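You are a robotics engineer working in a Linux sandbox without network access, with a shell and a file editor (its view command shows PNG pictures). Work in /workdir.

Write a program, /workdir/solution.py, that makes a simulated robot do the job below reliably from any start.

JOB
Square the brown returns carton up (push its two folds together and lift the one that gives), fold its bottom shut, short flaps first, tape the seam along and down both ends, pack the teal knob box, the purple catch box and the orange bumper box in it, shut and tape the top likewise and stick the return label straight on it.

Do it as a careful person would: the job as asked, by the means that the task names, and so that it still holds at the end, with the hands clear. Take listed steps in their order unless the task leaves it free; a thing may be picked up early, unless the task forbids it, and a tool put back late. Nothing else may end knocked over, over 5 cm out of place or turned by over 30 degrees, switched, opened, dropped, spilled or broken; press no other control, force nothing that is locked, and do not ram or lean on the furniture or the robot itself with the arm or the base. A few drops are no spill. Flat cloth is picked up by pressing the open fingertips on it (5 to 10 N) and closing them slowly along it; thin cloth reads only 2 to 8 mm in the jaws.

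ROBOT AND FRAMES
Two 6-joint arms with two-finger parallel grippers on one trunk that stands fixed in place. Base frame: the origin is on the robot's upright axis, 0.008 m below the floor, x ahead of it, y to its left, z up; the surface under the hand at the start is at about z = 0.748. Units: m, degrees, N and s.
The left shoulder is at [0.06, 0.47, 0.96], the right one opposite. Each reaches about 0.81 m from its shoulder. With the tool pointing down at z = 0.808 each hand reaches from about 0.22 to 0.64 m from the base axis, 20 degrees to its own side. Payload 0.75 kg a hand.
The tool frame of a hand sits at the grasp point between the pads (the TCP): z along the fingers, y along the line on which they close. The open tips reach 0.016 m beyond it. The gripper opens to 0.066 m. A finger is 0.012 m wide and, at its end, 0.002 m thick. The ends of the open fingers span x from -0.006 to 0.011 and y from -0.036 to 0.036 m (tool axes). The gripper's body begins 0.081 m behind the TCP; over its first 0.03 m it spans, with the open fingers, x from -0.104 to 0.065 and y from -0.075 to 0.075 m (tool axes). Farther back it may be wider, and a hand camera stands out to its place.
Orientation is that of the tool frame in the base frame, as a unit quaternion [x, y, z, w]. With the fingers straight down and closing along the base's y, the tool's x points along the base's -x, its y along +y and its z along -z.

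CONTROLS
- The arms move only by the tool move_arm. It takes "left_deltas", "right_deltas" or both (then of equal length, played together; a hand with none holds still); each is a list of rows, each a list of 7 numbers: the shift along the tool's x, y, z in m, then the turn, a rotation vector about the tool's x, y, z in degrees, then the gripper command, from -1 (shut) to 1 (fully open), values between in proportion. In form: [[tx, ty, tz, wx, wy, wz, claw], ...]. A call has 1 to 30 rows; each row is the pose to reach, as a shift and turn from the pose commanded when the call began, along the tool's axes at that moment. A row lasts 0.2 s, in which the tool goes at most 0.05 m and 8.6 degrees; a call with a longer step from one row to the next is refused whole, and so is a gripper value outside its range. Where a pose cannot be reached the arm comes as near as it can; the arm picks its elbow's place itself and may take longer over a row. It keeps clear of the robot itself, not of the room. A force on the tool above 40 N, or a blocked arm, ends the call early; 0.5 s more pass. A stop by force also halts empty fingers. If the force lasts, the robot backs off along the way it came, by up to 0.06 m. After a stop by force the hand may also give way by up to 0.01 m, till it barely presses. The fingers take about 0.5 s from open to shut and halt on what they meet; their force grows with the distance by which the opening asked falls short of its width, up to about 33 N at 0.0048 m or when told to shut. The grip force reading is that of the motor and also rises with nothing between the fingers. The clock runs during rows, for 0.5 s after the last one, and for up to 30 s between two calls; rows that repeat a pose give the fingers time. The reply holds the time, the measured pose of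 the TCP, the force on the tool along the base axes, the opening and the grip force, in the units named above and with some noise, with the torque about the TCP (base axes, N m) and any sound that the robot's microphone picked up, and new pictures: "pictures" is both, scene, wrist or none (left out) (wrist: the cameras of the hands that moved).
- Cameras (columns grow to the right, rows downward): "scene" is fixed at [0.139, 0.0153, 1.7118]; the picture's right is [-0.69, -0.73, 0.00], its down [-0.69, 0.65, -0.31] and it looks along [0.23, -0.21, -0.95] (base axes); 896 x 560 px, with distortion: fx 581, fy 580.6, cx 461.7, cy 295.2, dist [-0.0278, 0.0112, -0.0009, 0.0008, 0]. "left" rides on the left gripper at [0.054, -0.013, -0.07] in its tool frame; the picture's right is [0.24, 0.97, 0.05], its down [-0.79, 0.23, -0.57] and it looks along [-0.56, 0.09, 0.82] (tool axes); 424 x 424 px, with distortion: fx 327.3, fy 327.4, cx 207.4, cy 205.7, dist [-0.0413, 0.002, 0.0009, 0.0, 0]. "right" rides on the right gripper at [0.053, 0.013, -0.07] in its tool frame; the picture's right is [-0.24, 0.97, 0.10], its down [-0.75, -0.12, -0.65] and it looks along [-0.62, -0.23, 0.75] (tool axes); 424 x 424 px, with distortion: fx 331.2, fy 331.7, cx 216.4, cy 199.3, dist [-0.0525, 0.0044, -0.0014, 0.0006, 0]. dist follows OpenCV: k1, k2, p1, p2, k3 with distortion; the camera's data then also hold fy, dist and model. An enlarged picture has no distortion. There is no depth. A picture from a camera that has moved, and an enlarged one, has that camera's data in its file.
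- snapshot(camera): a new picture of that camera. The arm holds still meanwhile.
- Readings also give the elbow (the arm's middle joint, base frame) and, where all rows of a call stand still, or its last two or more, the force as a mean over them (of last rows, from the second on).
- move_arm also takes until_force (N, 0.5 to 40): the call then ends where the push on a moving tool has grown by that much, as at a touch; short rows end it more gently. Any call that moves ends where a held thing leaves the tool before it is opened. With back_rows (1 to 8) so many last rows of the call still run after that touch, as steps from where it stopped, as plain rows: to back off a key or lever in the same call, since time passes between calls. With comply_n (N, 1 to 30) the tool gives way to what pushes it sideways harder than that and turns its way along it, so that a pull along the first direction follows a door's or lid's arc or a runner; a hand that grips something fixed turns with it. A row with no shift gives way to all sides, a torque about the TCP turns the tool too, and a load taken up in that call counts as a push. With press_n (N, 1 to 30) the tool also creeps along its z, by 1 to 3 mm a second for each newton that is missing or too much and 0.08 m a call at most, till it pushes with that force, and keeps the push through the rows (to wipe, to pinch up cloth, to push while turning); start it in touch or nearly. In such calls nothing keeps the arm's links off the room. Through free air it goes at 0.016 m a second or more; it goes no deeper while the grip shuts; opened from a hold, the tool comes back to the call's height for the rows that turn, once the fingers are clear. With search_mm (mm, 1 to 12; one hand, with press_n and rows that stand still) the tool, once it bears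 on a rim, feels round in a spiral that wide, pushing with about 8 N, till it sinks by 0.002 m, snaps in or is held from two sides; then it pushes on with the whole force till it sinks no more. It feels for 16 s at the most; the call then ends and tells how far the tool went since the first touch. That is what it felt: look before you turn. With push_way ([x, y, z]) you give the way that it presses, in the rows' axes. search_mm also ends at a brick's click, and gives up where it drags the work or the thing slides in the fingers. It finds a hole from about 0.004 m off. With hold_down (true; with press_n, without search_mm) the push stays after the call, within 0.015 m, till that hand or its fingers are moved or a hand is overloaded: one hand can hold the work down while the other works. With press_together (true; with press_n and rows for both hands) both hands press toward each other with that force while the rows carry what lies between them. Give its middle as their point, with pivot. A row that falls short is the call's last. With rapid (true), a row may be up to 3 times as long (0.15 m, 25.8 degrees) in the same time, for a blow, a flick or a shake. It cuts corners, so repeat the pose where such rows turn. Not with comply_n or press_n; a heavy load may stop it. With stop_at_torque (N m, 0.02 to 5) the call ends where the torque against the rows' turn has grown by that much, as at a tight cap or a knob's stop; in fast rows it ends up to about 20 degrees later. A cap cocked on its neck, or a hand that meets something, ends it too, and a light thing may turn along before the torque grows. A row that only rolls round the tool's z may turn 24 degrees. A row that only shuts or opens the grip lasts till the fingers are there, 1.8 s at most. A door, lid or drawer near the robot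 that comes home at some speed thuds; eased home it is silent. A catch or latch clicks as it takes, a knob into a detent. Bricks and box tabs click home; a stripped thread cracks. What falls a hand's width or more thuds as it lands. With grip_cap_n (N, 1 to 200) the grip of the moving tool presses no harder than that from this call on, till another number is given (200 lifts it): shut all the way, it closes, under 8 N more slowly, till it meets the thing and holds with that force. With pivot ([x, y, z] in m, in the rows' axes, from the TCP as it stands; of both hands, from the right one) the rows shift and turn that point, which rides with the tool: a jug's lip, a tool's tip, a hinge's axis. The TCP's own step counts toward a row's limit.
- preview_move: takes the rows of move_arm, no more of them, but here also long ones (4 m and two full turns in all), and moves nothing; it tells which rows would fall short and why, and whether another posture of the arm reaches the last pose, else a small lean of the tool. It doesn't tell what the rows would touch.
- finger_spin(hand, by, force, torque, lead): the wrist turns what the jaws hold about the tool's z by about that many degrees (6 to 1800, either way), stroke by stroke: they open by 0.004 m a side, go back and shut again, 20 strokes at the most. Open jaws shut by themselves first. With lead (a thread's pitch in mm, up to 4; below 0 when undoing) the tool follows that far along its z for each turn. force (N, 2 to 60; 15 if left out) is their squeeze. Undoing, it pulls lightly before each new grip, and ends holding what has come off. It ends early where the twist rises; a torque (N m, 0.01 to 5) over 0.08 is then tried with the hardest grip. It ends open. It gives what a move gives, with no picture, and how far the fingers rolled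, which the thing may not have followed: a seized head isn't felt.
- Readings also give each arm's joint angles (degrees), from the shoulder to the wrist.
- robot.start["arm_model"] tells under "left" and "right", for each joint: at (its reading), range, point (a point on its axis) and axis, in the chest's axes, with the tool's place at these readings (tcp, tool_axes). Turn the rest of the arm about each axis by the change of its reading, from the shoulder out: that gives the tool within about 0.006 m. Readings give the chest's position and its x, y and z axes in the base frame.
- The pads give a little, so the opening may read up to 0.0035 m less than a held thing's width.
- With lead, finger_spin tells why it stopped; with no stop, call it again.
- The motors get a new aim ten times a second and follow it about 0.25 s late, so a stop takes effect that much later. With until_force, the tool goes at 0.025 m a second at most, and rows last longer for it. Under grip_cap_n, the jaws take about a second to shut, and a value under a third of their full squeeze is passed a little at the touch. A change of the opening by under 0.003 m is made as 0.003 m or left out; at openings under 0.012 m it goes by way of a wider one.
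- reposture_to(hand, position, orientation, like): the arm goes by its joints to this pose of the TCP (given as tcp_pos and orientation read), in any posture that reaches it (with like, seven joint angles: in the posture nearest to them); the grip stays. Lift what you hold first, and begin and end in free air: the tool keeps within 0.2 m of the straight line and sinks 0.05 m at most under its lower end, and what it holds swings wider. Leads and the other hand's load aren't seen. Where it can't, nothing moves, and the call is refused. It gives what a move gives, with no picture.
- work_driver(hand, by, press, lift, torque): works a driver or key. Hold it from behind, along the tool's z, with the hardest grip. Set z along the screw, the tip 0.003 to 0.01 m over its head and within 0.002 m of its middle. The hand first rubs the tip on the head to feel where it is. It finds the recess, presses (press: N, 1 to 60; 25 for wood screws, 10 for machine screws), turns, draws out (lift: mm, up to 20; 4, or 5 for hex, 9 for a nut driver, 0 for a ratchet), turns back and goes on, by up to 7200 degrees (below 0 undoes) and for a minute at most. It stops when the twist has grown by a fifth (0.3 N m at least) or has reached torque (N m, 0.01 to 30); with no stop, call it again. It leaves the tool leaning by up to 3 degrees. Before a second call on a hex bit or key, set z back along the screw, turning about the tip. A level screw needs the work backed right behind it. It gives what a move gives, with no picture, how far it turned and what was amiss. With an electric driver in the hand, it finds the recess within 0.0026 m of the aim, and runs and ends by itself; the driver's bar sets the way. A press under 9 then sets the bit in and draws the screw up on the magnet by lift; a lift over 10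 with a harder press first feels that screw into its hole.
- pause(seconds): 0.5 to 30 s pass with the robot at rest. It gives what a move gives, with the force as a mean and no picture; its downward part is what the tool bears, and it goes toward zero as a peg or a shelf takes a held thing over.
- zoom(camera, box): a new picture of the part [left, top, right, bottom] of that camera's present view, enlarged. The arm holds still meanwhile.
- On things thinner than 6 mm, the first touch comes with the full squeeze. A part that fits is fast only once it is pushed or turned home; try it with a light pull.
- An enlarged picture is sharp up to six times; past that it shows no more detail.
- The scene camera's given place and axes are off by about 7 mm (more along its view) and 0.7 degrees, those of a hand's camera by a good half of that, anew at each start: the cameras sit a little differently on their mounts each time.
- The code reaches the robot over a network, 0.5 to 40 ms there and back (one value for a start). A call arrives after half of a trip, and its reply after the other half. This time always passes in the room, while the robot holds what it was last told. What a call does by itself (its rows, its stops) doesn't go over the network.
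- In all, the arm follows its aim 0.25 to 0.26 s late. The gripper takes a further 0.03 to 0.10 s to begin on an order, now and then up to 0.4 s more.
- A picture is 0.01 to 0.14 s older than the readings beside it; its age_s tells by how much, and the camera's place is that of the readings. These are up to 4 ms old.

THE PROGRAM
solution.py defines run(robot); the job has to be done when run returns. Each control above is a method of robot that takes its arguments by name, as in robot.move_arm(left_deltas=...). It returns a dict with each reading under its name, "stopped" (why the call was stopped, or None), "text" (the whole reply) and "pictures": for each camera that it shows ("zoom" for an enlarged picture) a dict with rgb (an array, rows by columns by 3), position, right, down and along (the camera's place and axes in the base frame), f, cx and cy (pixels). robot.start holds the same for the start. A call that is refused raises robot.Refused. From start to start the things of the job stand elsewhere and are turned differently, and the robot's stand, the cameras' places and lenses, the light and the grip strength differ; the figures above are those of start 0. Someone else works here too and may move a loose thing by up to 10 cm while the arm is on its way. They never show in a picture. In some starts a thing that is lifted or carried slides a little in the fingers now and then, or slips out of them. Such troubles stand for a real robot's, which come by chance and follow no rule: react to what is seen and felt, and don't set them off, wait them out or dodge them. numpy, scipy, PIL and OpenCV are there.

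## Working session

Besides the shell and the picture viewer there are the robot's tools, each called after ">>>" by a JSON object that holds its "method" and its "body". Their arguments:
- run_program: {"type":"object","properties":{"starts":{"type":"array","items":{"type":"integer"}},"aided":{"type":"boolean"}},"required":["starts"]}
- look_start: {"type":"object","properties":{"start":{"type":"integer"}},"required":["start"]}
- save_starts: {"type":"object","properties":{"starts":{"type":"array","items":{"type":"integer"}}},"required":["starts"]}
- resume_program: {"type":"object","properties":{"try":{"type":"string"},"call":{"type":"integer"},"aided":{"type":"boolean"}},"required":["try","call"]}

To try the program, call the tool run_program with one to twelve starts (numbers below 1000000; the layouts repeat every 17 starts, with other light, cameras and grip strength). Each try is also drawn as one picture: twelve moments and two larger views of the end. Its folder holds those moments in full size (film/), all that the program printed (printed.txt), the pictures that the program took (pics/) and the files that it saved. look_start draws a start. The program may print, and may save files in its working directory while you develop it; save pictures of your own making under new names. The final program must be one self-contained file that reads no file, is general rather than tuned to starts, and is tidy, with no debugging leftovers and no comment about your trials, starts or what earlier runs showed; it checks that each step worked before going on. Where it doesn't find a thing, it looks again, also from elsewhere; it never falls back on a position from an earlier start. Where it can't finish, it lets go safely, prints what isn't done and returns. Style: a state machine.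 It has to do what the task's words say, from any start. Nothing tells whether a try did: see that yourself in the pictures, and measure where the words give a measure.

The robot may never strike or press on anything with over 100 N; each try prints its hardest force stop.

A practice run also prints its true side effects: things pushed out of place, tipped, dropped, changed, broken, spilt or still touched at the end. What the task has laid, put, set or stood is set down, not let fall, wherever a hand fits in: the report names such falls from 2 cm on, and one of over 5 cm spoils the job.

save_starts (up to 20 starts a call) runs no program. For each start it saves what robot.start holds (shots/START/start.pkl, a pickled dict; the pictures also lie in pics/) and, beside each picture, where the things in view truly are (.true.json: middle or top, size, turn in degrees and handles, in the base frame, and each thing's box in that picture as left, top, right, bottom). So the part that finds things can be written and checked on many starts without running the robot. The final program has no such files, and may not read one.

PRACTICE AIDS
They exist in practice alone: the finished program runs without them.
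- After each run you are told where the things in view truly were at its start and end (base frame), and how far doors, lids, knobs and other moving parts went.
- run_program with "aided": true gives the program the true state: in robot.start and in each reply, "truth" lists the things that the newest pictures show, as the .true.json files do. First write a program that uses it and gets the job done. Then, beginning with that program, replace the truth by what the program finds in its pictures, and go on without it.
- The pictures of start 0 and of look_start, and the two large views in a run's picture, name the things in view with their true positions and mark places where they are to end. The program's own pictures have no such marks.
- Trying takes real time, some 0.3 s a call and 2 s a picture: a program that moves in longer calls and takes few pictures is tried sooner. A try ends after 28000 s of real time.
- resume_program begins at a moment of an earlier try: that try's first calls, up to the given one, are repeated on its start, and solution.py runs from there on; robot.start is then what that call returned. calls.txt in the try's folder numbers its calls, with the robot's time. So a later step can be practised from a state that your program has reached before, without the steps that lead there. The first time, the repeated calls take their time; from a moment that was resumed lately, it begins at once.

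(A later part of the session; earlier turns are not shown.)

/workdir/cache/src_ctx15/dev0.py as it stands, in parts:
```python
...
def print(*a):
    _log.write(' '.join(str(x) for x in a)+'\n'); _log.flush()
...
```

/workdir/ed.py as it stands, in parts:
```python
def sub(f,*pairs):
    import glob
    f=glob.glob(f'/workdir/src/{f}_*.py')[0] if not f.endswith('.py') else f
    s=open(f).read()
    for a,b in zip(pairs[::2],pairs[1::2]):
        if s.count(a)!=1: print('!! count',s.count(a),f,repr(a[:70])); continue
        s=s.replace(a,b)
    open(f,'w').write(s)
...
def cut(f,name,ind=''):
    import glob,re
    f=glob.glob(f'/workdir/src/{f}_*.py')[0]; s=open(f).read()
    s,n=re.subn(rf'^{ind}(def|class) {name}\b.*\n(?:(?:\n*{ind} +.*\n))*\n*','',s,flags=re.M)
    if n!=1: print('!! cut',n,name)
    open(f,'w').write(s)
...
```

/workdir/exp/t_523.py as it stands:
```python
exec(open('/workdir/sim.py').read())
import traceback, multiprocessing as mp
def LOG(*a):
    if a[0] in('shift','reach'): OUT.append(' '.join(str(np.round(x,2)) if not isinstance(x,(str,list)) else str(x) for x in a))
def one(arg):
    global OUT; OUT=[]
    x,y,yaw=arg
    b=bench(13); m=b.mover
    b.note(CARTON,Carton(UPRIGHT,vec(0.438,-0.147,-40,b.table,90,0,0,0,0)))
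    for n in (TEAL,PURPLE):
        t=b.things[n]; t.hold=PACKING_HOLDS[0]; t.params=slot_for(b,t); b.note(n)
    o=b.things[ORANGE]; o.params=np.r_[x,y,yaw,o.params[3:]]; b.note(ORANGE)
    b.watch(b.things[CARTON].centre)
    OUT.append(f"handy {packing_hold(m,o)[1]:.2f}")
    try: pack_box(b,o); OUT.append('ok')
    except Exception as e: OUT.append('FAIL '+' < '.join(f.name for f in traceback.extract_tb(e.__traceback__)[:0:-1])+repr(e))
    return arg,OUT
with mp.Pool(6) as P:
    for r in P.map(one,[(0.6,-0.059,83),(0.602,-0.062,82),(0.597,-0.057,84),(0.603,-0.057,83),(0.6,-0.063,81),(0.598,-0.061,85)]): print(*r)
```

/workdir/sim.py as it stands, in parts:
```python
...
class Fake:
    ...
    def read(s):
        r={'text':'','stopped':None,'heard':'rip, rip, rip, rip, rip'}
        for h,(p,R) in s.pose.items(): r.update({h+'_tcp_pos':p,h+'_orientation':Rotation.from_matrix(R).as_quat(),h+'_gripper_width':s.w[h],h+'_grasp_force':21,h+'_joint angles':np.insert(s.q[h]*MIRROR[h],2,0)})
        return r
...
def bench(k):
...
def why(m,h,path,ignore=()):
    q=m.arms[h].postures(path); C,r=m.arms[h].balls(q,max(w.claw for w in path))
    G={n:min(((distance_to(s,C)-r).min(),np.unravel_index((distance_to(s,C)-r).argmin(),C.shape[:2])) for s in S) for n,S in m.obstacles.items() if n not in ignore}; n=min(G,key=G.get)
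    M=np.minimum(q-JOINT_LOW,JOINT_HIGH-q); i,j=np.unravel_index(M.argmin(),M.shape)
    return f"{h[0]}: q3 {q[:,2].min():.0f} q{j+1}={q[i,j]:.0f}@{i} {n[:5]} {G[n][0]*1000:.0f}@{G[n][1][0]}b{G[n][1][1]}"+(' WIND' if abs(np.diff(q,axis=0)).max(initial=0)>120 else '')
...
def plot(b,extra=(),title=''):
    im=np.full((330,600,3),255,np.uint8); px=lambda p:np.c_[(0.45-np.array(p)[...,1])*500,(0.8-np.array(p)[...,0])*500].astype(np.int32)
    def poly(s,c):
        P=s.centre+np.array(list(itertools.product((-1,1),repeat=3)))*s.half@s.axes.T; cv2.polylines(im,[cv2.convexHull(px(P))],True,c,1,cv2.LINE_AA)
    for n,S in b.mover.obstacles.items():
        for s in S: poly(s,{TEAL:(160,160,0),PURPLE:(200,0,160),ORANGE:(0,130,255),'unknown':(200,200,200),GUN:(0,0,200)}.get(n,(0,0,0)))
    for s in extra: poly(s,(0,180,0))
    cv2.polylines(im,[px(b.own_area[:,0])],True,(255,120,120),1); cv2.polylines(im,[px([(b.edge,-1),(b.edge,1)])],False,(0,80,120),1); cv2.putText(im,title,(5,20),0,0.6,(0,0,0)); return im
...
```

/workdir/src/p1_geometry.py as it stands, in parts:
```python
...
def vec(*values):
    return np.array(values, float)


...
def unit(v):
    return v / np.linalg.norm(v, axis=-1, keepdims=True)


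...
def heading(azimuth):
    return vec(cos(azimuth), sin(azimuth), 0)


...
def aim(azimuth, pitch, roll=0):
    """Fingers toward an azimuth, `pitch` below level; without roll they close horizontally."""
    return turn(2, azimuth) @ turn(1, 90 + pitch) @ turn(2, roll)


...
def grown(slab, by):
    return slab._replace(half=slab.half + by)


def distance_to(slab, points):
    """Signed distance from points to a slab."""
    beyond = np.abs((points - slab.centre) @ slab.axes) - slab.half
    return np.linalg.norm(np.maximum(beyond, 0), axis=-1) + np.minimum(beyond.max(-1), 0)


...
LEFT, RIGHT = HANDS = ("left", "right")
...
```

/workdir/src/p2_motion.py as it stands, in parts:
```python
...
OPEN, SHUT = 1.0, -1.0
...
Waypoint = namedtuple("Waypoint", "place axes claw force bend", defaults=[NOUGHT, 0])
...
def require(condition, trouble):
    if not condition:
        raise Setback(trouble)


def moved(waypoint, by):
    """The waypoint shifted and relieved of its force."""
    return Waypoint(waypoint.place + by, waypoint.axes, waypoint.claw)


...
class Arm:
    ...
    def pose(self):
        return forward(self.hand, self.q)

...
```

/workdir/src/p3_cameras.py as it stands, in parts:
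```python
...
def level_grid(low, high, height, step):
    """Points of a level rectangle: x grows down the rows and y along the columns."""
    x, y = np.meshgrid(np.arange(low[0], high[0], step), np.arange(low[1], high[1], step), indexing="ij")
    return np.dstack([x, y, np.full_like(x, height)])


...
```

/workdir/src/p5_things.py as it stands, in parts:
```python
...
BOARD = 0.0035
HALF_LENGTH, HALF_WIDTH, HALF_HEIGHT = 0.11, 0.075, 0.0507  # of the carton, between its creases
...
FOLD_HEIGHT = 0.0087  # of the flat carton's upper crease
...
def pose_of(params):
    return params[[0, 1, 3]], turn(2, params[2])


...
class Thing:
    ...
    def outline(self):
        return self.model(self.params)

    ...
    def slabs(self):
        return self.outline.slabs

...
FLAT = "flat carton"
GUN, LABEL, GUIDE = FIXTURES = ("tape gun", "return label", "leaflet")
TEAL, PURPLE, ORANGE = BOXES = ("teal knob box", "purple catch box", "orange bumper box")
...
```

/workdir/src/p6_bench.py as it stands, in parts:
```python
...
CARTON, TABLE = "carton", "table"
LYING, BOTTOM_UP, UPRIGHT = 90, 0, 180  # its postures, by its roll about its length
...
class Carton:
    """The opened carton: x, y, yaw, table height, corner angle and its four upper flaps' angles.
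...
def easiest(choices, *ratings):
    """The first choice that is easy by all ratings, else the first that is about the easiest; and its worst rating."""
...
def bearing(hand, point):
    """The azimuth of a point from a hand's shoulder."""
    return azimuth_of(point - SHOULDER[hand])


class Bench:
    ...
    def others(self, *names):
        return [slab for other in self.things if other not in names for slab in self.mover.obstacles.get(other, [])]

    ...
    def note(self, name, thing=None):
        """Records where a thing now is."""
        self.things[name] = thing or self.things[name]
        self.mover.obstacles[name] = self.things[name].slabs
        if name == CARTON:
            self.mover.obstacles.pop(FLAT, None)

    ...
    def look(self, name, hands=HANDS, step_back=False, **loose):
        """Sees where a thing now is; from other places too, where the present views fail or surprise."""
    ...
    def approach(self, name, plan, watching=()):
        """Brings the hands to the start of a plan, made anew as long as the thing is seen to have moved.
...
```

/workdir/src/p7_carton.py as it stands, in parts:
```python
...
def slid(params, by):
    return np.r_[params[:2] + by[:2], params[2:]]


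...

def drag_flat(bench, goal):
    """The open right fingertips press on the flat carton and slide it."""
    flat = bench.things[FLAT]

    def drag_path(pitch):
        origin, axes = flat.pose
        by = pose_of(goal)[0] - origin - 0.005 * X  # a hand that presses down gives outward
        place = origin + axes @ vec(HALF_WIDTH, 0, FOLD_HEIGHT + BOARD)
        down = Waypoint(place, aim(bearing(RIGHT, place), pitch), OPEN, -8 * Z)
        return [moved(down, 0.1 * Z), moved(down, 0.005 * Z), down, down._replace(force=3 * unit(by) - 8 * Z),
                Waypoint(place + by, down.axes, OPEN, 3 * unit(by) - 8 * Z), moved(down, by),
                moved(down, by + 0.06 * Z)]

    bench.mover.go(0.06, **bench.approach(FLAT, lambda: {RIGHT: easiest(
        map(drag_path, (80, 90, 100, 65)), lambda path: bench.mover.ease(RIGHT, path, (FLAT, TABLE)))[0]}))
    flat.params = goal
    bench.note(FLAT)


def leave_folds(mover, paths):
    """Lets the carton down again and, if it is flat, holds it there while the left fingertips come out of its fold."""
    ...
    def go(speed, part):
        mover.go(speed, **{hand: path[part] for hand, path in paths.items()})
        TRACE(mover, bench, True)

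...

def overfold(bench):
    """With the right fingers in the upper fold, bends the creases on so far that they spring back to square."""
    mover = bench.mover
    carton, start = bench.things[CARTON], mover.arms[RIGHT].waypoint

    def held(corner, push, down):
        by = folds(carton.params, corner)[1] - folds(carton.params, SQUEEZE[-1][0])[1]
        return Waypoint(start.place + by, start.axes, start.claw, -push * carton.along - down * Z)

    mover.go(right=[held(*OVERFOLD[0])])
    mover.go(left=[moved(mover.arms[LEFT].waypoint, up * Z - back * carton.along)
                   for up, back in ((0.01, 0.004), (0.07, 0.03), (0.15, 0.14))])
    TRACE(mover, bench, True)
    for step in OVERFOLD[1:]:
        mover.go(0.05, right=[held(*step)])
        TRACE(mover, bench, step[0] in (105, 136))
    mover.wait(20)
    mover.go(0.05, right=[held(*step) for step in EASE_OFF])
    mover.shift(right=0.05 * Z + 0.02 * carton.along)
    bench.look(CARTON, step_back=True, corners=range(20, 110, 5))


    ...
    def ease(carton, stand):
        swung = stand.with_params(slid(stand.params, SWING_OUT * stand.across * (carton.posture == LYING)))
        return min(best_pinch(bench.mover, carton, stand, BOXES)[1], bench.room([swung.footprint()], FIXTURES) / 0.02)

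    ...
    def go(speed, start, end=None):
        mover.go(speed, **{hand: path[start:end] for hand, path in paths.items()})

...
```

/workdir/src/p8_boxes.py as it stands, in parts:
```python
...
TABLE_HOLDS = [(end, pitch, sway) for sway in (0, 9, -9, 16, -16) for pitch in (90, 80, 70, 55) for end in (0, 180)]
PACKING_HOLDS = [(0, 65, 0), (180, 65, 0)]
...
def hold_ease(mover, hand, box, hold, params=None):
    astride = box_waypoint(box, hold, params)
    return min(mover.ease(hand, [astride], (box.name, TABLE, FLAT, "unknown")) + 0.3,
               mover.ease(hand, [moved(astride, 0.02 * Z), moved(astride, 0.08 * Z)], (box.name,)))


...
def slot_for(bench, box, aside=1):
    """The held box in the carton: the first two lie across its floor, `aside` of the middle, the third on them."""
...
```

```bash
cd /workdir && cat src/p5_things.py; cat B; cat src/harness.py
```

```text
# ---------------------------------------------------------------- the things of the job
# A thing's parameters begin with x, y, yaw and the height of what it rests on.

BOARD = 0.0035
HALF_LENGTH, HALF_WIDTH, HALF_HEIGHT = 0.11, 0.075, 0.0507  # of the carton, between its creases
FLAP = 0.075
FOLD_HEIGHT = 0.0087  # of the flat carton's upper crease

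LABEL_HALF, LABEL_HEIGHT = vec(0.057, 0.038, 0.0002), 0.075
FEEDER = Slab(vec(0.0295, 0, 0.0372), np.eye(3), vec(0.0545, 0.06, 0.0372))  # from under the label's middle
LEAFLET = Slab(turn(1, -62) @ vec(0.1485, 0, -0.001), turn(1, -62), vec(0.1485, 0.21, 0.001))  # from its foot

# The tape gun's frame: x runs to its nose and z along its roller.
GUN_HALF_THICKNESS = 0.029
GUN_HANDLE = Slab(vec(-0.093, -0.017, 0), np.eye(3), vec(0.06, 0.011, 0.015))
GUN_ROLL, GUN_ROLLER = vec(0.036, 0.009, 0), vec(0.141, -0.051, 0)
ROLL_RADIUS, ROLLER_RADIUS = 0.054, 0.012


def pose_of(params):
    return params[[0, 1, 3]], turn(2, params[2])


def flat_shape():
    """The flat carton, from the middle of its lower long wall."""
    left, slit, right = -HALF_LENGTH, 2 * HALF_WIDTH - HALF_LENGTH, 2 * HALF_WIDTH + HALF_LENGTH
    low, high, edge = 2 * BOARD, FOLD_HEIGHT + BOARD, HALF_HEIGHT + FLAP
    lines = [((left, -HALF_HEIGHT, low), (left, HALF_HEIGHT, low), 10), ((right, -edge, high), (right, edge, high), 22)]
    for side in (-1, 1):
        lines += [((slit, side * edge, high), (right, side * edge, high), 18),
                  ((left, side * edge, BOARD), (slit, side * edge, BOARD), 10),
                  ((left, side * HALF_HEIGHT, BOARD), (left, side * edge, BOARD), 6),
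                  ((slit, side * HALF_HEIGHT, high), (slit, side * edge, high), 10),
                  ((slit - BOARD, side * HALF_HEIGHT, high), (slit - BOARD, side * edge, high), 10)]
    body = Slab(vec(HALF_WIDTH, 0, 0), np.eye(3), vec(HALF_WIDTH + HALF_LENGTH, edge, BOARD))
    return assemble([line_outline(vec(*a), vec(*b), n) for a, b, n in lines] + [solid(body)])


def feeder_shape():
    label = Slab(LABEL_HEIGHT * Z, np.eye(3), LABEL_HALF)
    return assemble([sheet_outline(label, (20, 14)), slab_outline(FEEDER, (8, 8, 5))])


def gun_shape():
    parts = [slab_outline(GUN_HANDLE, (16, 3, 4))]
    for side in (-Z, Z):
        parts += [ring_outline(GUN_ROLL + 0.024 * side, ROLL_RADIUS, 36),
                  ring_outline(GUN_ROLL + 0.0255 * side, 0.038, 28),
                  ring_outline(GUN_ROLLER + 0.026 * side, ROLLER_RADIUS, 16)]
    for centre, radius, half in ((GUN_ROLL, ROLL_RADIUS, 0.024), (GUN_ROLLER, ROLLER_RADIUS, 0.026)):
        parts += [solid(Slab(centre, turn(2, angle), vec(0.96 * radius, 0.255 * radius, half)))
                  for angle in range(0, 180, 30)]
    return assemble(parts)


GUN_SHAPE = gun_shape()


def rigid(shape):
    return lambda params: assemble([shape], *pose_of(params))


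def scaled_box(size):
    """The model of a small box, whose fifth parameter scales its usual size."""
    return lambda params: assemble([slab_outline(Slab(size * params[4] / 2 * Z, np.eye(3), size * params[4] / 2),
                                                 (8, 5, 3))], *pose_of(params))


def tint(rgb, hue):
    """From 0 to 1, how strongly pixels have a hue, given by its middle and width."""
    hsv = cv2.cvtColor(rgb.astype(np.float32), cv2.COLOR_RGB2HSV)
    return np.exp(-(wrap(hsv[..., 0] - hue[0]) / hue[1]) ** 4) * hsv[..., 1] ** 3 * (hsv[..., 2] > 40)


def colour_patches(rgb, hue, allowed):
    """Masks round the middles of the clearest box-sized patches of a hue."""
    colour = cv2.morphologyEx(tint(rgb, hue) * allowed, cv2.MORPH_CLOSE, np.ones((15, 15)))
    colour = cv2.GaussianBlur(colour, None, 8) - cv2.GaussianBlur(colour, None, 16)
    peaks = np.argsort(-colour * (colour == cv2.dilate(colour, np.ones((21, 21)))), axis=None)[:8]
    rows, columns = np.indices(colour.shape)
    return [np.hypot(rows - row, columns - column) < 7 for row, column in zip(*np.unravel_index(peaks, colour.shape))]


class Thing:
    """Something on the table: its model, where it was last seen and how it is found.

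    `top` is the height of its plainest edges, `yaws` the ways it may be turned, `hue` its
    colour if it is told by that, `enough` how well the views must show it, `least_x` the least x
    at which it is looked for and `stray` how far from where it was last seen.
    """

    def __init__(self, name, model, top, yaws, hue=None, enough=0.42, least_x=0.17, stray=0.25):
        self.name, self.model, self.top, self.yaws, self.hue = name, model, top, yaws, hue
        self.enough, self.least_x, self.stray = enough, least_x, stray
        self.params = None

    @property
    def pose(self):
        return pose_of(self.params)

    @property
    def outline(self):
        return self.model(self.params)

    @property
    def slabs(self):
        return self.outline.slabs

    def guesses(self, views, table, others):
        """Likely parameters, from sliding the outline over the whole table at each yaw."""
        plan = plan_view(views, table + self.top)
        field = cv2.resize(edge_field(plan, 1), None, fx=0.5, fy=0.5, interpolation=cv2.INTER_AREA)
        spots = level_grid(PLAN_LOW - 0.0015, (1, 1), table, 0.003)[:field.shape[0], :field.shape[1]]
        allowed, scale = spots[..., 0] > self.least_x, 1
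        for slab in others:
            allowed &= distance_to(slab, spots) > 0.008
        if self.params is not None:
            allowed &= np.linalg.norm(spots - self.pose[0], axis=2) < self.stray
            scale = self.params[4]
        areas = colour_patches(plan.rgb[::2, ::2], self.hue, allowed) if self.hue else [allowed]
        peaks = []
        for yaw in self.yaws:
            outline = self.model(vec(0, 0, yaw, 0, scale))
            level = (abs(outline.points[:, 2] - self.top) < 0.012) & (abs(outline.tangents[:, 2]) < 0.95)
            reach = math.ceil(abs(outline.points[level, :2]).max() / 0.003)
            down, across, _ = outline.tangents[level].T
            kernel = np.zeros((2 * reach + 1, 2 * reach + 1, 2), np.float32)
            rows, columns = (outline.points[level, :2] / 0.003 + reach).round().astype(int).T
            kernel[rows, columns] = np.c_[across ** 2 - down ** 2, 2 * across * down]
            scores = sum(cv2.filter2D(field[..., i], -1, kernel[..., i]) for i in (0, 1))
            for area in areas:
                best = np.unravel_index(np.where(area, scores, -np.inf).argmax(), scores.shape)
                peaks.append((scores[best], vec(*spots[best][:2], yaw, table, scale)))
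        guesses = []
        for _, guess in sorted(peaks, key=lambda peak: -peak[0]):
            if all(np.linalg.norm((guess - other)[:3] / (0.015, 0.015, 8)) > 1 for other in guesses):
                guesses.append(guess)
        return guesses[:max(len(areas), 4)]

    def find(self, views, table, others):
        """Updates the parameters from the views; tells how well they show the thing (0: not at all)."""
        fitter = Fitter(self.model, views, others)
        leeway = vec(0.01, 0.01, 4, 0, 0.05 if self.hue and self.params is None else 0)
        fit = None if self.params is None else fitter.refine(self.params, leeway)
        if fit is None or fitter.support(fit) < 1.4 * self.enough:
            other = max((fitter.locate([guess], leeway, 0.02) for guess in self.guesses(views, table, others)),
                        key=fitter.support)
            if fit is None or fitter.support(other) > 1.15 * fitter.support(fit):
                fit = other
        LOG("find", self.name, fit, fitter.support(fit))
        if fitter.support(fit) < self.enough:
            return 0
        self.params = fit
        return fitter.support(fit)


FLAT = "flat carton"
GUN, LABEL, GUIDE = FIXTURES = ("tape gun", "return label", "leaflet")
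TEAL, PURPLE, ORANGE = BOXES = ("teal knob box", "purple catch box", "orange bumper box")


def things_of_the_job():
    return {thing.name: thing for thing in (
        Thing(FLAT, rigid(flat_shape()), 0.008, np.arange(-135, -44, 1.2), enough=0.22, stray=0.14),
        Thing(GUN, rigid(assemble([GUN_SHAPE], GUN_HALF_THICKNESS * Z)), 0.052, range(-90, 91, 2), enough=0.26),
        Thing(LABEL, rigid(feeder_shape()), LABEL_HEIGHT, range(-60, 61, 3), enough=0.35, stray=0.14),
        Thing(GUIDE, rigid(sheet_outline(LEAFLET, (12, 40))), 0.002, np.arange(-25, 26, 1.2), enough=0.24,
              least_x=0.45),
        Thing(TEAL, scaled_box(vec(0.09, 0.052, 0.036)), 0.036, range(0, 180, 5), (178, 24)),
        Thing(PURPLE, scaled_box(vec(0.1, 0.05, 0.034)), 0.034, range(0, 180, 5), (278, 36)),
        Thing(ORANGE, scaled_box(vec(0.08, 0.045, 0.03)), 0.03, range(0, 180, 5), (27, 18)))}


def table_height(points):
    """The height under which most features lie on the table, the flat carton or the label."""
    heights = np.arange(0.72, 0.765, 0.0005)
    counts = [np.exp(-((points[:, 2] - level - heights[:, None]) / 0.002) ** 2).sum(1)
              for level in (0, FOLD_HEIGHT + BOARD, LABEL_HEIGHT)]
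    return heights[np.sqrt(counts).sum(0).argmax()]


def table_edge(views, table, slabs):
    """The x of the table's near edge ahead of the right arm: the farthest strong line across."""
    plan = plan_view(views, table)
    tone = cv2.GaussianBlur(np.log(plan.rgb.astype(np.float32) + 25), None, 1.5)
    shown = cv2.erode(plan.rgb.max(2), np.ones((15, 15)))
    contrasts = []
    for slant in np.arange(-0.2, 0.2, 0.01):
        lines = level_grid((0.16, -0.5), (0.42, 0.3), table, 0.004)
        lines[..., 0] += slant * (lines[..., 1] + 0.15)
        bare = (sample(shown, plan.project(lines)) > 0) & np.all([distance_to(s, lines) > 0.02 for s in slabs], axis=0)
        step = sample(tone, plan.project(lines + 0.004 * X)) - sample(tone, plan.project(lines - 0.004 * X))
        contrasts.append((np.minimum(np.linalg.norm(step, axis=2), 0.6) * bare).sum(1) / (bare.sum(1) + 30))
    contrast = np.max(contrasts, axis=0)
    return 0.16 + 0.004 * np.flatnonzero(contrast >= 0.75 * contrast.max())[-1]


#!/bin/bash
cd /workdir; (python3 _e.py && echo > _e.py && ./build.sh "$@" && echo built) || echo "broken (" > solution.py


# ======== DEV HARNESS
import pickle, time, json, traceback, base64, zlib, io
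np.set_printoptions(precision=3, suppress=True, linewidth=220)
_log = open('log.txt', 'w'); _T = {'t': 0, 'n': 0, 'truth': {}, 'views': 0, 'w0': time.time()}
def LOG(*a):
    _log.write(f"[{_T['n']} {_T['t']:.0f}] " + ' '.join(f'{x:.3g}' if isinstance(x, (float, np.floating)) else '(' + ' '.join(f'{v:.3f}' if abs(v) < 2 and v else f'{v:.0f}' for v in x.ravel()) + ')' if isinstance(x, np.ndarray) else str(x) for x in a) + (TELL(a) if a[0] in ('carton', 'find', 'T') else '') + '\n'); _log.flush()
def TELL(a):
    T = _T['truth']; o = []
    if a[0] == 'find':
        t = T.get({FLAT: 'c', GUN: 'red tape gun'}.get(a[1], a[1]))
        return f" | {t['centre']} {t['yaw']}" if t else ''
    for k, t in T.items():
        if 'now' in t and k[:2] == 'c ' and abs(t['now']) > 1.5 and 'back wall' not in k and 'right wall' not in k: o.append(''.join(w[0] for w in k.split()[1:3]).upper() + f"={t['now']:.0f}")
        elif k == 'c': o.append(f"{t['centre']} y{t['yaw']} t{t['tilt']}")
    return ' | ' + ' '.join(sorted(o)) if o else ''
def TRACE(mover, bench, shot=False, at=None):
    e = [((mover.true_pose(h)[0] - mover.arms[h].pose[0]) * 1000).round() + 0.0 for h in HANDS]
    if shot: bench.eyes.scene((mover.true_pose(LEFT)[0] + mover.true_pose(RIGHT)[0]) / 2 if at is None else at, 0.25)
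    g, c, o = _T['truth'].get('red tape gun'), _T['truth'].get('c'), []
    if shot and g and c and mover.arms[RIGHT].cargo.name == GUN:
        k = bench.things[CARTON]; yaw = k.yaw + wrap(c['yaw'] - k.yaw, 180); al, ac = heading(yaw), heading(yaw + 90)
        mid = c['centre'] + ac * 0.0768 * np.sign((k.centre - c['centre']) @ ac) + 0.0525 * Z
        u = unit(vec(*g['centre']) - g['handles'][0]); v = unit(np.cross(u, ac)); rol = g['centre'] + 0.1295 * u - 0.0755 * v - mid
        p, ax = mover.true_pose(RIGHT); nom = (p + ax @ HELD_GUN.nose - k.top()) @ k.axes; tr = vec(rol @ al, rol @ ac, rol[2])
        o = ['ROL', str((tr * 1000).round().astype(int).tolist()).replace(' ', ''), 'd', str(((tr - nom) * 1000).round().astype(int).tolist()).replace(' ', ''), f"lean{math.degrees(math.atan2(u @ al, -u[2])) - 10.4:.0f} t{g['tilt']} w{mover.opening(RIGHT) * 1000:.1f} g{mover.reading['right_grasp_force']:.0f}"]
    LOG('T' if shot else 't', *[str(x.astype(int).tolist()).replace(' ','') for x in e], *o)
class Spy:
    def __init__(s, r):
        s._r = r; s.Refused = r.Refused; s.start = r.start; s.note(r.start)
    def note(s, r):
        _T['t'] = r.get('time_s', _T['t'])
        if r.get('truth'): _T['truth'] = {**_T['truth'], **{t['name'].replace('brown returns carton', 'c').strip(): t for t in r['truth']}}
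        if 'left_tcp_pos' in r:
            with open('readings.txt', 'a') as f: f.write(json.dumps([_T['n']] + [r.get(h + k) for h in HANDS for k in ('_tcp_pos', '_force', '_gripper_width')], default=list) + '\n')
        ex = {k: v for k, v in r.items() if not k.startswith(('left_', 'right_', 'chest')) and 'allow' not in k and 'taken' not in k and 'times;' not in k and k not in ('text', 'pictures', 'truth', 'time_s', 'arm_model', 'stops so far') and v is not None}
        if ex: LOG('  !!', ex)
        return r
    def __getattr__(s, name):
        def call(**k):
            _T['n'] += 1
            if name in ('move_arm', 'pause'): _T['truth'] = {}
            return s.note(getattr(s._r, name)(**k))
        return call
def DUMP(tag, views, **extra):
    out = []
    for v in views:
        d = dict(v.__dict__); d['fields'] = {}; d['rgb'] = cv2.imencode('.png', v.rgb)[1]; out.append(d)
    if 'others' in extra: extra['others'] = [tuple(s) for s in extra['others']]
    pickle.dump((out, extra), open(f"look_{_T['n']:03d}_{tag}.pkl", 'wb'))
_view = Eyes.view
def _view2(s, *a):
    v = _view(s, *a); v.truth = _T['truth']; return v
Eyes.view = _view2
class _P(pickle.Pickler):
    def persistent_id(s, o):
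        if isinstance(o, Spy): return ('robot',)
        if o is EMPTY: return ('g', 'EMPTY')
        if isinstance(o, type) and globals().get(o.__name__) is o: return ('g', o.__name__)
        if isinstance(o, Thing): return ('thing', o.name, o.params)
        if isinstance(o, np.ndarray) and (o.dtype == np.uint8 or o.dtype == np.float32 and o.size > 10000): return ('img', o.shape)
class _U(pickle.Unpickler):
    def persistent_load(s, k):
        if k[0] == 'robot': return s.robot
        if k[0] == 'g': return globals()[k[1]]
        if k[0] == 'img': return np.zeros(k[1], np.uint8)
        t = things_of_the_job()[k[1]]; t.params = k[2]; return t
def SAVE(tag, obj):
    with open(f"state_{_T['n']:03d}.pkl", 'wb') as f: _P(f).dump((_T['n'], tag, obj))
    LOG('==== STATE', tag)
def RESTORE(robot):
    u = _U(io.BytesIO(zlib.decompress(base64.b64decode(STATE)))); u.robot = robot; _T['n'], tag, obj = u.load(); return tag, obj
_S = []
def SPOT(*a):
    if a: return _S.append(float(a[0]))
    o = _S.copy(); _S.clear(); return o
_play = Mover.play
def _play2(s, steps, *a, **k):
    _play(s, steps, *a, **k)
    if 'left_moment' in s.reading:
        with open('kp.txt', 'a') as f:
            for h in steps:
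                p, ax = s.arms[h].sent; qr = s.read_joints(h)
                f.write(json.dumps([h, nearest(inverse(h, p + TIPS_PAST_TCP * ax[:, 2], ax), qr), qr, s.reading[h + '_force'], s.reading[h + '_moment'], _T['n']], default=list) + '\n')
Mover.play = _play2
```

```bash
cd /workdir && python3 ed.py slid grown && cat > _e.py <<'EOF'
from ed import *
cut('p7','drag_flat')
sub('p7','def overfold(','''def drag_path(down, by):
    """Fingertips come down on a thing as `down` has them, slide it by so much and rise again."""
    by = by - 0.005 * X  # a hand that presses down gives outward
    pulling = down._replace(force=down.force - 0.375 * down.force[2] * unit(by))
    return [moved(down, 0.1 * Z), moved(down, 0.005 * Z), down, pulling, pulling._replace(place=down.place + by),
            moved(down, by), moved(down, by + 0.06 * Z)]


def drag_flat(bench, goal):
    """The open right fingertips press on the flat carton and slide it."""
    mover, flat = bench.mover, bench.things[FLAT]

    def plan():
        origin, axes = flat.pose
        place = origin + axes @ vec(HALF_WIDTH, 0, FOLD_HEIGHT + BOARD)
        paths = (drag_path(Waypoint(place, aim(bearing(RIGHT, place), pitch), OPEN, -8 * Z), pose_of(goal)[0] - origin)
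                 for pitch in (80, 90, 100, 65))
        return {RIGHT: easiest(paths, lambda path: mover.ease(RIGHT, path, (FLAT, TABLE)))[0]}

    mover.go(0.06, **bench.approach(FLAT, plan))
    flat.params = goal
    bench.note(FLAT)


def overfold(''')
EOF
grep -n "^def " src/p7_carton.py
```

```text
def slid(params, by):
    return np.r_[params[:2] + by[:2], params[2:]]

def grown(slab, by):
    return slab._replace(half=slab.half + by)

18:def folds(params, corner):
25:def slid(params, by):
29:def squeeze_path(hand, params, start, offset, swing, pitch):
50:def best_squeeze(mover, params, corner, ignore=()):
62:def opening_room(mover, params):
74:def place_to_open(bench):
107:def drag_flat(bench, goal):
126:def leave_folds(mover, paths):
137:def pop_open(bench, higher):
185:def overfold(bench):
220:def pinch_path(carton, goal, slant, sense, on_way, side=LEFT_SIDE):
238:def best_pinch(mover, carton, goal, ignore=()):
246:def standing_ease(bench, carton):
254:def nearest_stand(bench, near, posture, yaws, room, *eases):
270:def next_stand(bench, goal):
284:def carry_by_flap(bench, goal):
302:def fingers_on(point, inward, wish, sense):
313:def on_wall(side, centre, yaw, force, azimuth, pitch, sense):
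320:def in_and_out(path):
327:def sliding_path(hand, style, carton, goal, walls):
333:def turning_path(hand, style, carton):
354:def best_pair(mover, way, styles, *details, ignore=()):
363:def best_slide(mover, carton, goal, ignore=()):
369:def next_stage(mover, carton, goal, ignore=()):
376:def sliding_room(carton, goal):
381:def turning_room(carton):
386:def turning_spot(bench, carton):
394:def carry_between(bench, paths, checks):
418:def slide(bench, goal):
426:def turn_over(bench):
444:def fold_path(carton, side, tilt, roll):
463:def crease_path(carton, side, lean):
474:def holding_path(carton):
480:def spreading_path(hand, style, carton):
492:def best_fold(mover, carton, side):
497:def fold_flap(bench, side):
526:def spread_flaps(bench):
536:def crease_flap(bench, side):
```

```bash
cd /workdir && cp -r src cache/src_ctx16 && python3 - <<'EOF'
s=open('_e.py').read().replace("sub('p7','def overfold(',","sub('p7','def leave_folds(',").replace("def overfold(''')","def leave_folds(''')")
s+='''
cut('p8','free_spot')
sub('p8','def shift_box(',\'\'\'def box_room(bench, box, params):
    """Rates the room that a box would have at a place, which is to be on the job's own part of the table."""
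    neighbours = bench.others(box.name, GUN) + [grown(slab, 0.04) for slab in bench.mover.obstacles[GUN]]
    origin, axes = pose_of(params)
    points = origin + level_grid((-1, -1), (1.1, 1.1), 0, 0.4).reshape(-1, 3) * box.slabs[0].half @ axes.T
    inside = min(cv2.pointPolygonTest(bench.own_area, (float(x), float(y)), True) for x, y, _ in points[::5])
    return min(1 + inside / 0.03, (points[:, 0].min() - bench.edge) / 0.01,
               min(distance_to(slab, np.vstack([points, points + 0.075 * Z])).min() for slab in neighbours) / 0.012)


def best_pick(mover, box, params=None, picks=PICKS):
    """The easiest hand and hold for picking a box up or setting it down, and how easy that is."""
    return easiest(picks, lambda pick: hold_ease(mover, pick[0], box, pick[1], params))


def draw_in(bench, box):
    """Fingertips press on a box that no hand can get astride of, and slide it to where one can."""
    mover = bench.mover

    def free_way(by):
        points = box.outline.points + np.linspace(0.01 * unit(by), by, 6)[:, None]
        return min(0.2 + min(distance_to(slab, points).min() for slab in bench.others(box.name)) / 0.012,
                   box_room(bench, box, slid(box.params, by)))

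    def best_drag(by):
        top = box.pose[0] + 2 * box.slabs[0].half[2] * Z
        return easiest(((hand, drag_path(Waypoint(top, aim(bearing(hand, top), pitch, roll), SHUT, -5 * Z), by))
                        for pitch, roll in DRAGGING_STYLES for hand in HANDS),
                       lambda drag: mover.ease(*drag, (box.name,)))

    def plan():
        shifts = (length * heading(way) for length in np.arange(0.03, 0.2, 0.02) for way in range(0, 360, 15))
        by, ease = easiest(shifts, free_way, lambda by: best_drag(by)[1],
                           lambda by: best_pick(mover, box, slid(box.params, by))[1])
        LOG("draw", box.name, by, ease, [best_drag(by)[0][0]])
        require(ease > 0, f"the {box.name} lies out of reach")
        return dict([best_drag(by)[0]])

    mover.go(0.05, **bench.approach(box.name, plan))
    bench.look(box.name, step_back=True)


def free_spot(bench, box, suits):
    """The nearest free spot for a box that `suits` rates as good, the hand to take it there, and how easy that is."""
    mover = bench.mover
    eases = {(hand, hold): hold_ease(mover, hand, box, hold) for hand, hold in PICKS}
    picks = [pick for pick, ease in eases.items() if ease > min(max(eases.values()) - 0.3, 0.4)]
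    spots = level_grid((-0.21, -0.45), (0.28, 0.22), 0, 0.015).reshape(-1, 3)
    moves = sorted(((*spot[:2], by, 0, 0) for spot in spots for by in range(-90, 91, 30)),
                   key=lambda move: math.hypot(move[0], move[1], move[2] / 2000))
    goal, ease = easiest((box.params + move for move in moves), functools.partial(box_room, bench, box), suits,
                         lambda params: best_pick(mover, box, params, picks)[1])
    return goal, best_pick(mover, box, goal, picks)[0][0], ease


def shift_box(\'\'\',
\'\'\'    mover = bench.mover
    goal, hand, ease = free_spot(bench, box, suits)
\'\'\',\'\'\'    mover = bench.mover
    if best_pick(mover, box)[1] < 0:
        draw_in(bench, box)
    goal, hand, ease = free_spot(bench, box, suits)
\'\'\',
'PACKING_HOLDS = [(0, 65, 0), (180, 65, 0)]\\n',\'\'\'PACKING_HOLDS = [(0, 65, 0), (180, 65, 0)]
PICKS = [(hand, hold) for hold in TABLE_HOLDS for hand in HANDS]
DRAGGING_STYLES = [(80, 0), (65, 0)] + [(pitch, roll) for pitch in (55, 42, 30) for roll in (0, 90, -90)]
\'\'\')
'''
open('_e.py','w').write(s)
EOF
./B NONE && time python3 - < exp/t_523.py
```

```text
built
(0.6, -0.059, 83) ['handy -3.97', "FAIL require < plan < approach < draw_in < shift_box < pack_boxSetback('the orange bumper box lies out of reach')"]
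(0.602, -0.062, 82) ['handy -3.97', "FAIL require < plan < approach < draw_in < shift_box < pack_boxSetback('the orange bumper box lies out of reach')"]
(0.597, -0.057, 84) ['handy -3.97', "FAIL require < plan < approach < draw_in < shift_box < pack_boxSetback('the orange bumper box lies out of reach')"]
(0.603, -0.057, 83) ['handy -3.97', "FAIL require < plan < approach < draw_in < shift_box < pack_boxSetback('the orange bumper box lies out of reach')"]
(0.6, -0.063, 81) ['handy -3.97', "FAIL require < plan < approach < draw_in < shift_box < pack_boxSetback('the orange bumper box lies out of reach')"]
(0.598, -0.061, 85) ['handy -3.97', "FAIL require < plan < approach < draw_in < shift_box < pack_boxSetback('the orange bumper box lies out of reach')"]
real	0m31.537s
user	1m1.650s
sys	0m0.182s
```

```bash
cd /workdir && cat > exp/t_523b.py <<'EOF'
exec(open('/workdir/sim.py').read())
def LOG(*a): pass
b=bench(13); m=mover=b.mover
b.note(CARTON,Carton(UPRIGHT,vec(0.438,-0.147,-40,b.table,90,0,0,0,0)))
for n in (TEAL,PURPLE):
    t=b.things[n]; t.hold=PACKING_HOLDS[0]; t.params=slot_for(b,t); b.note(n)
box=o=b.things[ORANGE]; o.params=np.r_[0.6,-0.059,83,o.params[3:]]; b.note(ORANGE)
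cv2.imwrite('v/a.png',cv2.resize(plot(b),None,fx=1.6,fy=1.6))
top = box.pose[0] + 2 * box.slabs[0].half[2] * Z
for h in HANDS:
  for pitch,roll in DRAGGING_STYLES+[(42,180),(30,180)]:
    p=drag_path(Waypoint(top, aim(bearing(h, top), pitch, roll), SHUT, -5 * Z),0.01*heading(150))
    print(pitch,roll,round(m.ease(h,p,(o.name,)),2),why(m,h,p,(o.name,)))
for L in (0.05,0.09,0.13,0.17,0.21):
  for w in (120,135,150,165):
    by=L*heading(w); P=box.outline.points + np.linspace(0.01 * unit(by), by, 6)[:, None]
    print(L,w,round(min(distance_to(s,P).min() for s in b.others(o.name)),3),round(box_room(b,o,slid(o.params,by)),2),round(best_pick(m,o,slid(o.params,by))[1],2))
EOF
python3 - < exp/t_523b.py
```

```text
80 0 -3.97 l: q3 11 q3=11@0 retur 15@2b2
65 0 -3.97 l: q3 11 q3=11@0 retur 6@2b3
55 0 -3.97 l: q3 11 q3=11@0 retur 11@2b3
55 90 -3.97 l: q3 11 q3=11@0 carto -36@4b17
55 -90 -3.97 l: q3 11 q3=11@0 retur 14@2b3
42 0 -1.66 l: q3 30 q3=30@0 retur 1@4b11
42 90 -2.45 l: q3 30 q3=30@0 carto -37@4b17
42 -90 -1.66 l: q3 30 q3=30@0 retur 11@2b10
30 0 -1.12 l: q3 48 q2=69@2 retur -17@2b11 WIND
30 90 -11.14 l: q3 48 q6=262@6 carto -35@6b17 WIND
30 -90 -0.65 l: q3 48 q2=69@2 retur -10@2b17 WIND
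42 180 -1.66 l: q3 30 q3=30@0 retur 1@4b8
30 180 -22.39 l: q3 48 q6=352@6 table -19@2b17 WIND
80 0 -3.97 r: q3 11 q3=11@0 carto -22@4b15
65 0 -1.46 r: q3 31 q3=31@0 carto -19@4b15
55 0 -2.25 r: q3 55 q2=57@2 carto -34@2b13
55 90 -2.25 r: q3 55 q2=57@2 carto -34@2b13
55 -90 -2.25 r: q3 55 q2=57@2 carto -34@2b13
42 0 -1.96 r: q3 73 q2=54@2 carto -29@2b12
42 90 -1.96 r: q3 73 q2=54@2 carto -29@2b12
42 -90 -1.96 r: q3 73 q2=54@2 carto -29@2b12
30 0 -1.91 r: q3 80 q2=54@2 teal  -29@4b15
30 90 -2.34 r: q3 80 q2=54@2 teal  -35@4b8
30 -90 -2.44 r: q3 80 q2=54@2 carto -37@2b17
42 180 -2.59 r: q3 73 q4=-194@4 teal  -32@4b17
30 180 -3.04 r: q3 80 q4=-180@1 teal  -46@1b17
0.05 120 -0.01 0.0 -1.37
0.05 135 -0.002 0.0 -0.85
0.05 150 0.009 0.76 -0.98
0.05 165 0.022 1.84 -1.32
0.09 120 -0.012 -0.02 -0.94
0.09 135 0.0 -0.02 -0.27
0.09 150 0.011 0.79 -0.27
0.09 165 0.007 0.59 -0.55
0.13 120 -0.012 -0.02 -0.5
0.13 135 0.0 1.33 0.05
0.13 150 0.011 1.88 0.61
0.13 165 -0.001 0.04 -0.07
0.17 120 -0.005 0.74 -0.32
0.17 135 0.004 3.36 1
0.17 150 0.012 1.3 1
0.17 165 -0.001 -0.09 -0.45
0.21 120 -0.01 1.25 0.69
0.21 135 -0.002 2.59 0.95
0.21 150 0.009 1.8 1
0.21 165 -0.001 -0.14 0.25
```

View /workdir/v/a.png

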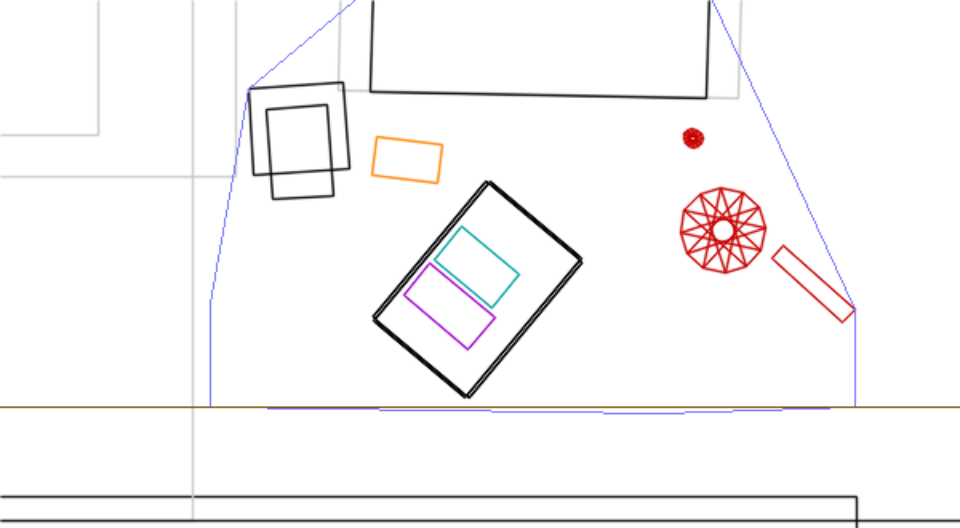

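```bash
cd /workdir && cat > exp/t_523b.py <<'EOF'
exec(open('/workdir/sim.py').read())
def LOG(*a): pass
b=bench(13); m=mover=b.mover
b.note(CARTON,Carton(UPRIGHT,vec(0.438,-0.147,-40,b.table,90,0,0,0,0)))
for n in (TEAL,PURPLE):
    t=b.things[n]; t.hold=PACKING_HOLDS[0]; t.params=slot_for(b,t); b.note(n)
box=o=b.things[ORANGE]; o.params=np.r_[0.6,-0.059,83,o.params[3:]]; b.note(ORANGE)
R=[]
body,=box.slabs
for h in HANDS:
 for e in (0,-0.6,0.6):
  top=body.centre+body.axes@(body.half*(e,0,1))
  for sw in (0,15,-15,30,-30,45,-45):
   for pitch in (65,55,48,42,36,30):
    for roll in (0,45,-45,90,-90):
     p=drag_path(Waypoint(top, aim(bearing(h, top)+sw, pitch, roll), SHUT, -5 * Z),0.13*heading(150))
     R.append((round(m.ease(h,p,(o.name,)),2),e,sw,pitch,roll,why(m,h,p,(o.name,))))
for r in sorted(R,reverse=True)[:14]: print(*r)
EOF
python3 - < exp/t_523b.py; cat runs/098_start523/printed.txt | head -5; ls runs/098_start523/film
```

```text
-0.04 0.6 15 30 -45 l: q3 52 q2=67@2 retur 5@1b3
-0.15 0.6 15 36 -45 l: q3 46 q2=68@2 retur 3@1b11
-0.15 0.6 15 36 -90 l: q3 46 q2=68@2 retur 2@2b17
-0.27 0.6 0 30 45 l: q3 56 q2=65@2 retur -4@2b10
-0.3 0 0 30 45 l: q3 48 q2=69@2 carto -5@2b17
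-0.43 0.6 15 30 45 l: q3 52 q2=67@2 carto -6@2b17
-0.45 0 0 30 -45 l: q3 48 q2=69@2 retur -7@1b11
-0.49 0.6 15 36 0 l: q3 46 q2=68@2 retur -7@2b11
-0.5 0.6 0 36 0 l: q3 51 q2=66@2 retur -7@2b11 WIND
-0.55 0 0 36 0 l: q3 41 q2=70@2 retur -7@2b11 WIND
-0.57 0 15 30 -45 l: q3 42 q2=72@2 carto -0@4b8
-0.58 0.6 0 42 0 l: q3 43 q2=68@2 retur -9@2b3 WIND
-0.58 0 15 30 -90 l: q3 42 q2=72@2 retur -9@2b17
-0.59 0.6 15 30 -90 l: q3 52 q2=67@2 retur -9@2b17
Setback in PACK: the move was stopped: stopped in row 5 (left hand): the held thing left the tool; the commanded pose is now the measured one
Setback in PACK: a place is beyond the right arm's reach
Setback in PACK: a place is beyond the right arm's reach
Setback in PACK: a place is beyond the right arm's reach
Setback in PACK: a place is beyond the right arm's reach
00_0s.png
01_27s.png
02_105s.png
03_139s.png
04_196s.png
05_281s.png
06_351s.png
07_492s.png
08_620s.png
09_768s.png
10_1094s.png
11_1167s.png
```

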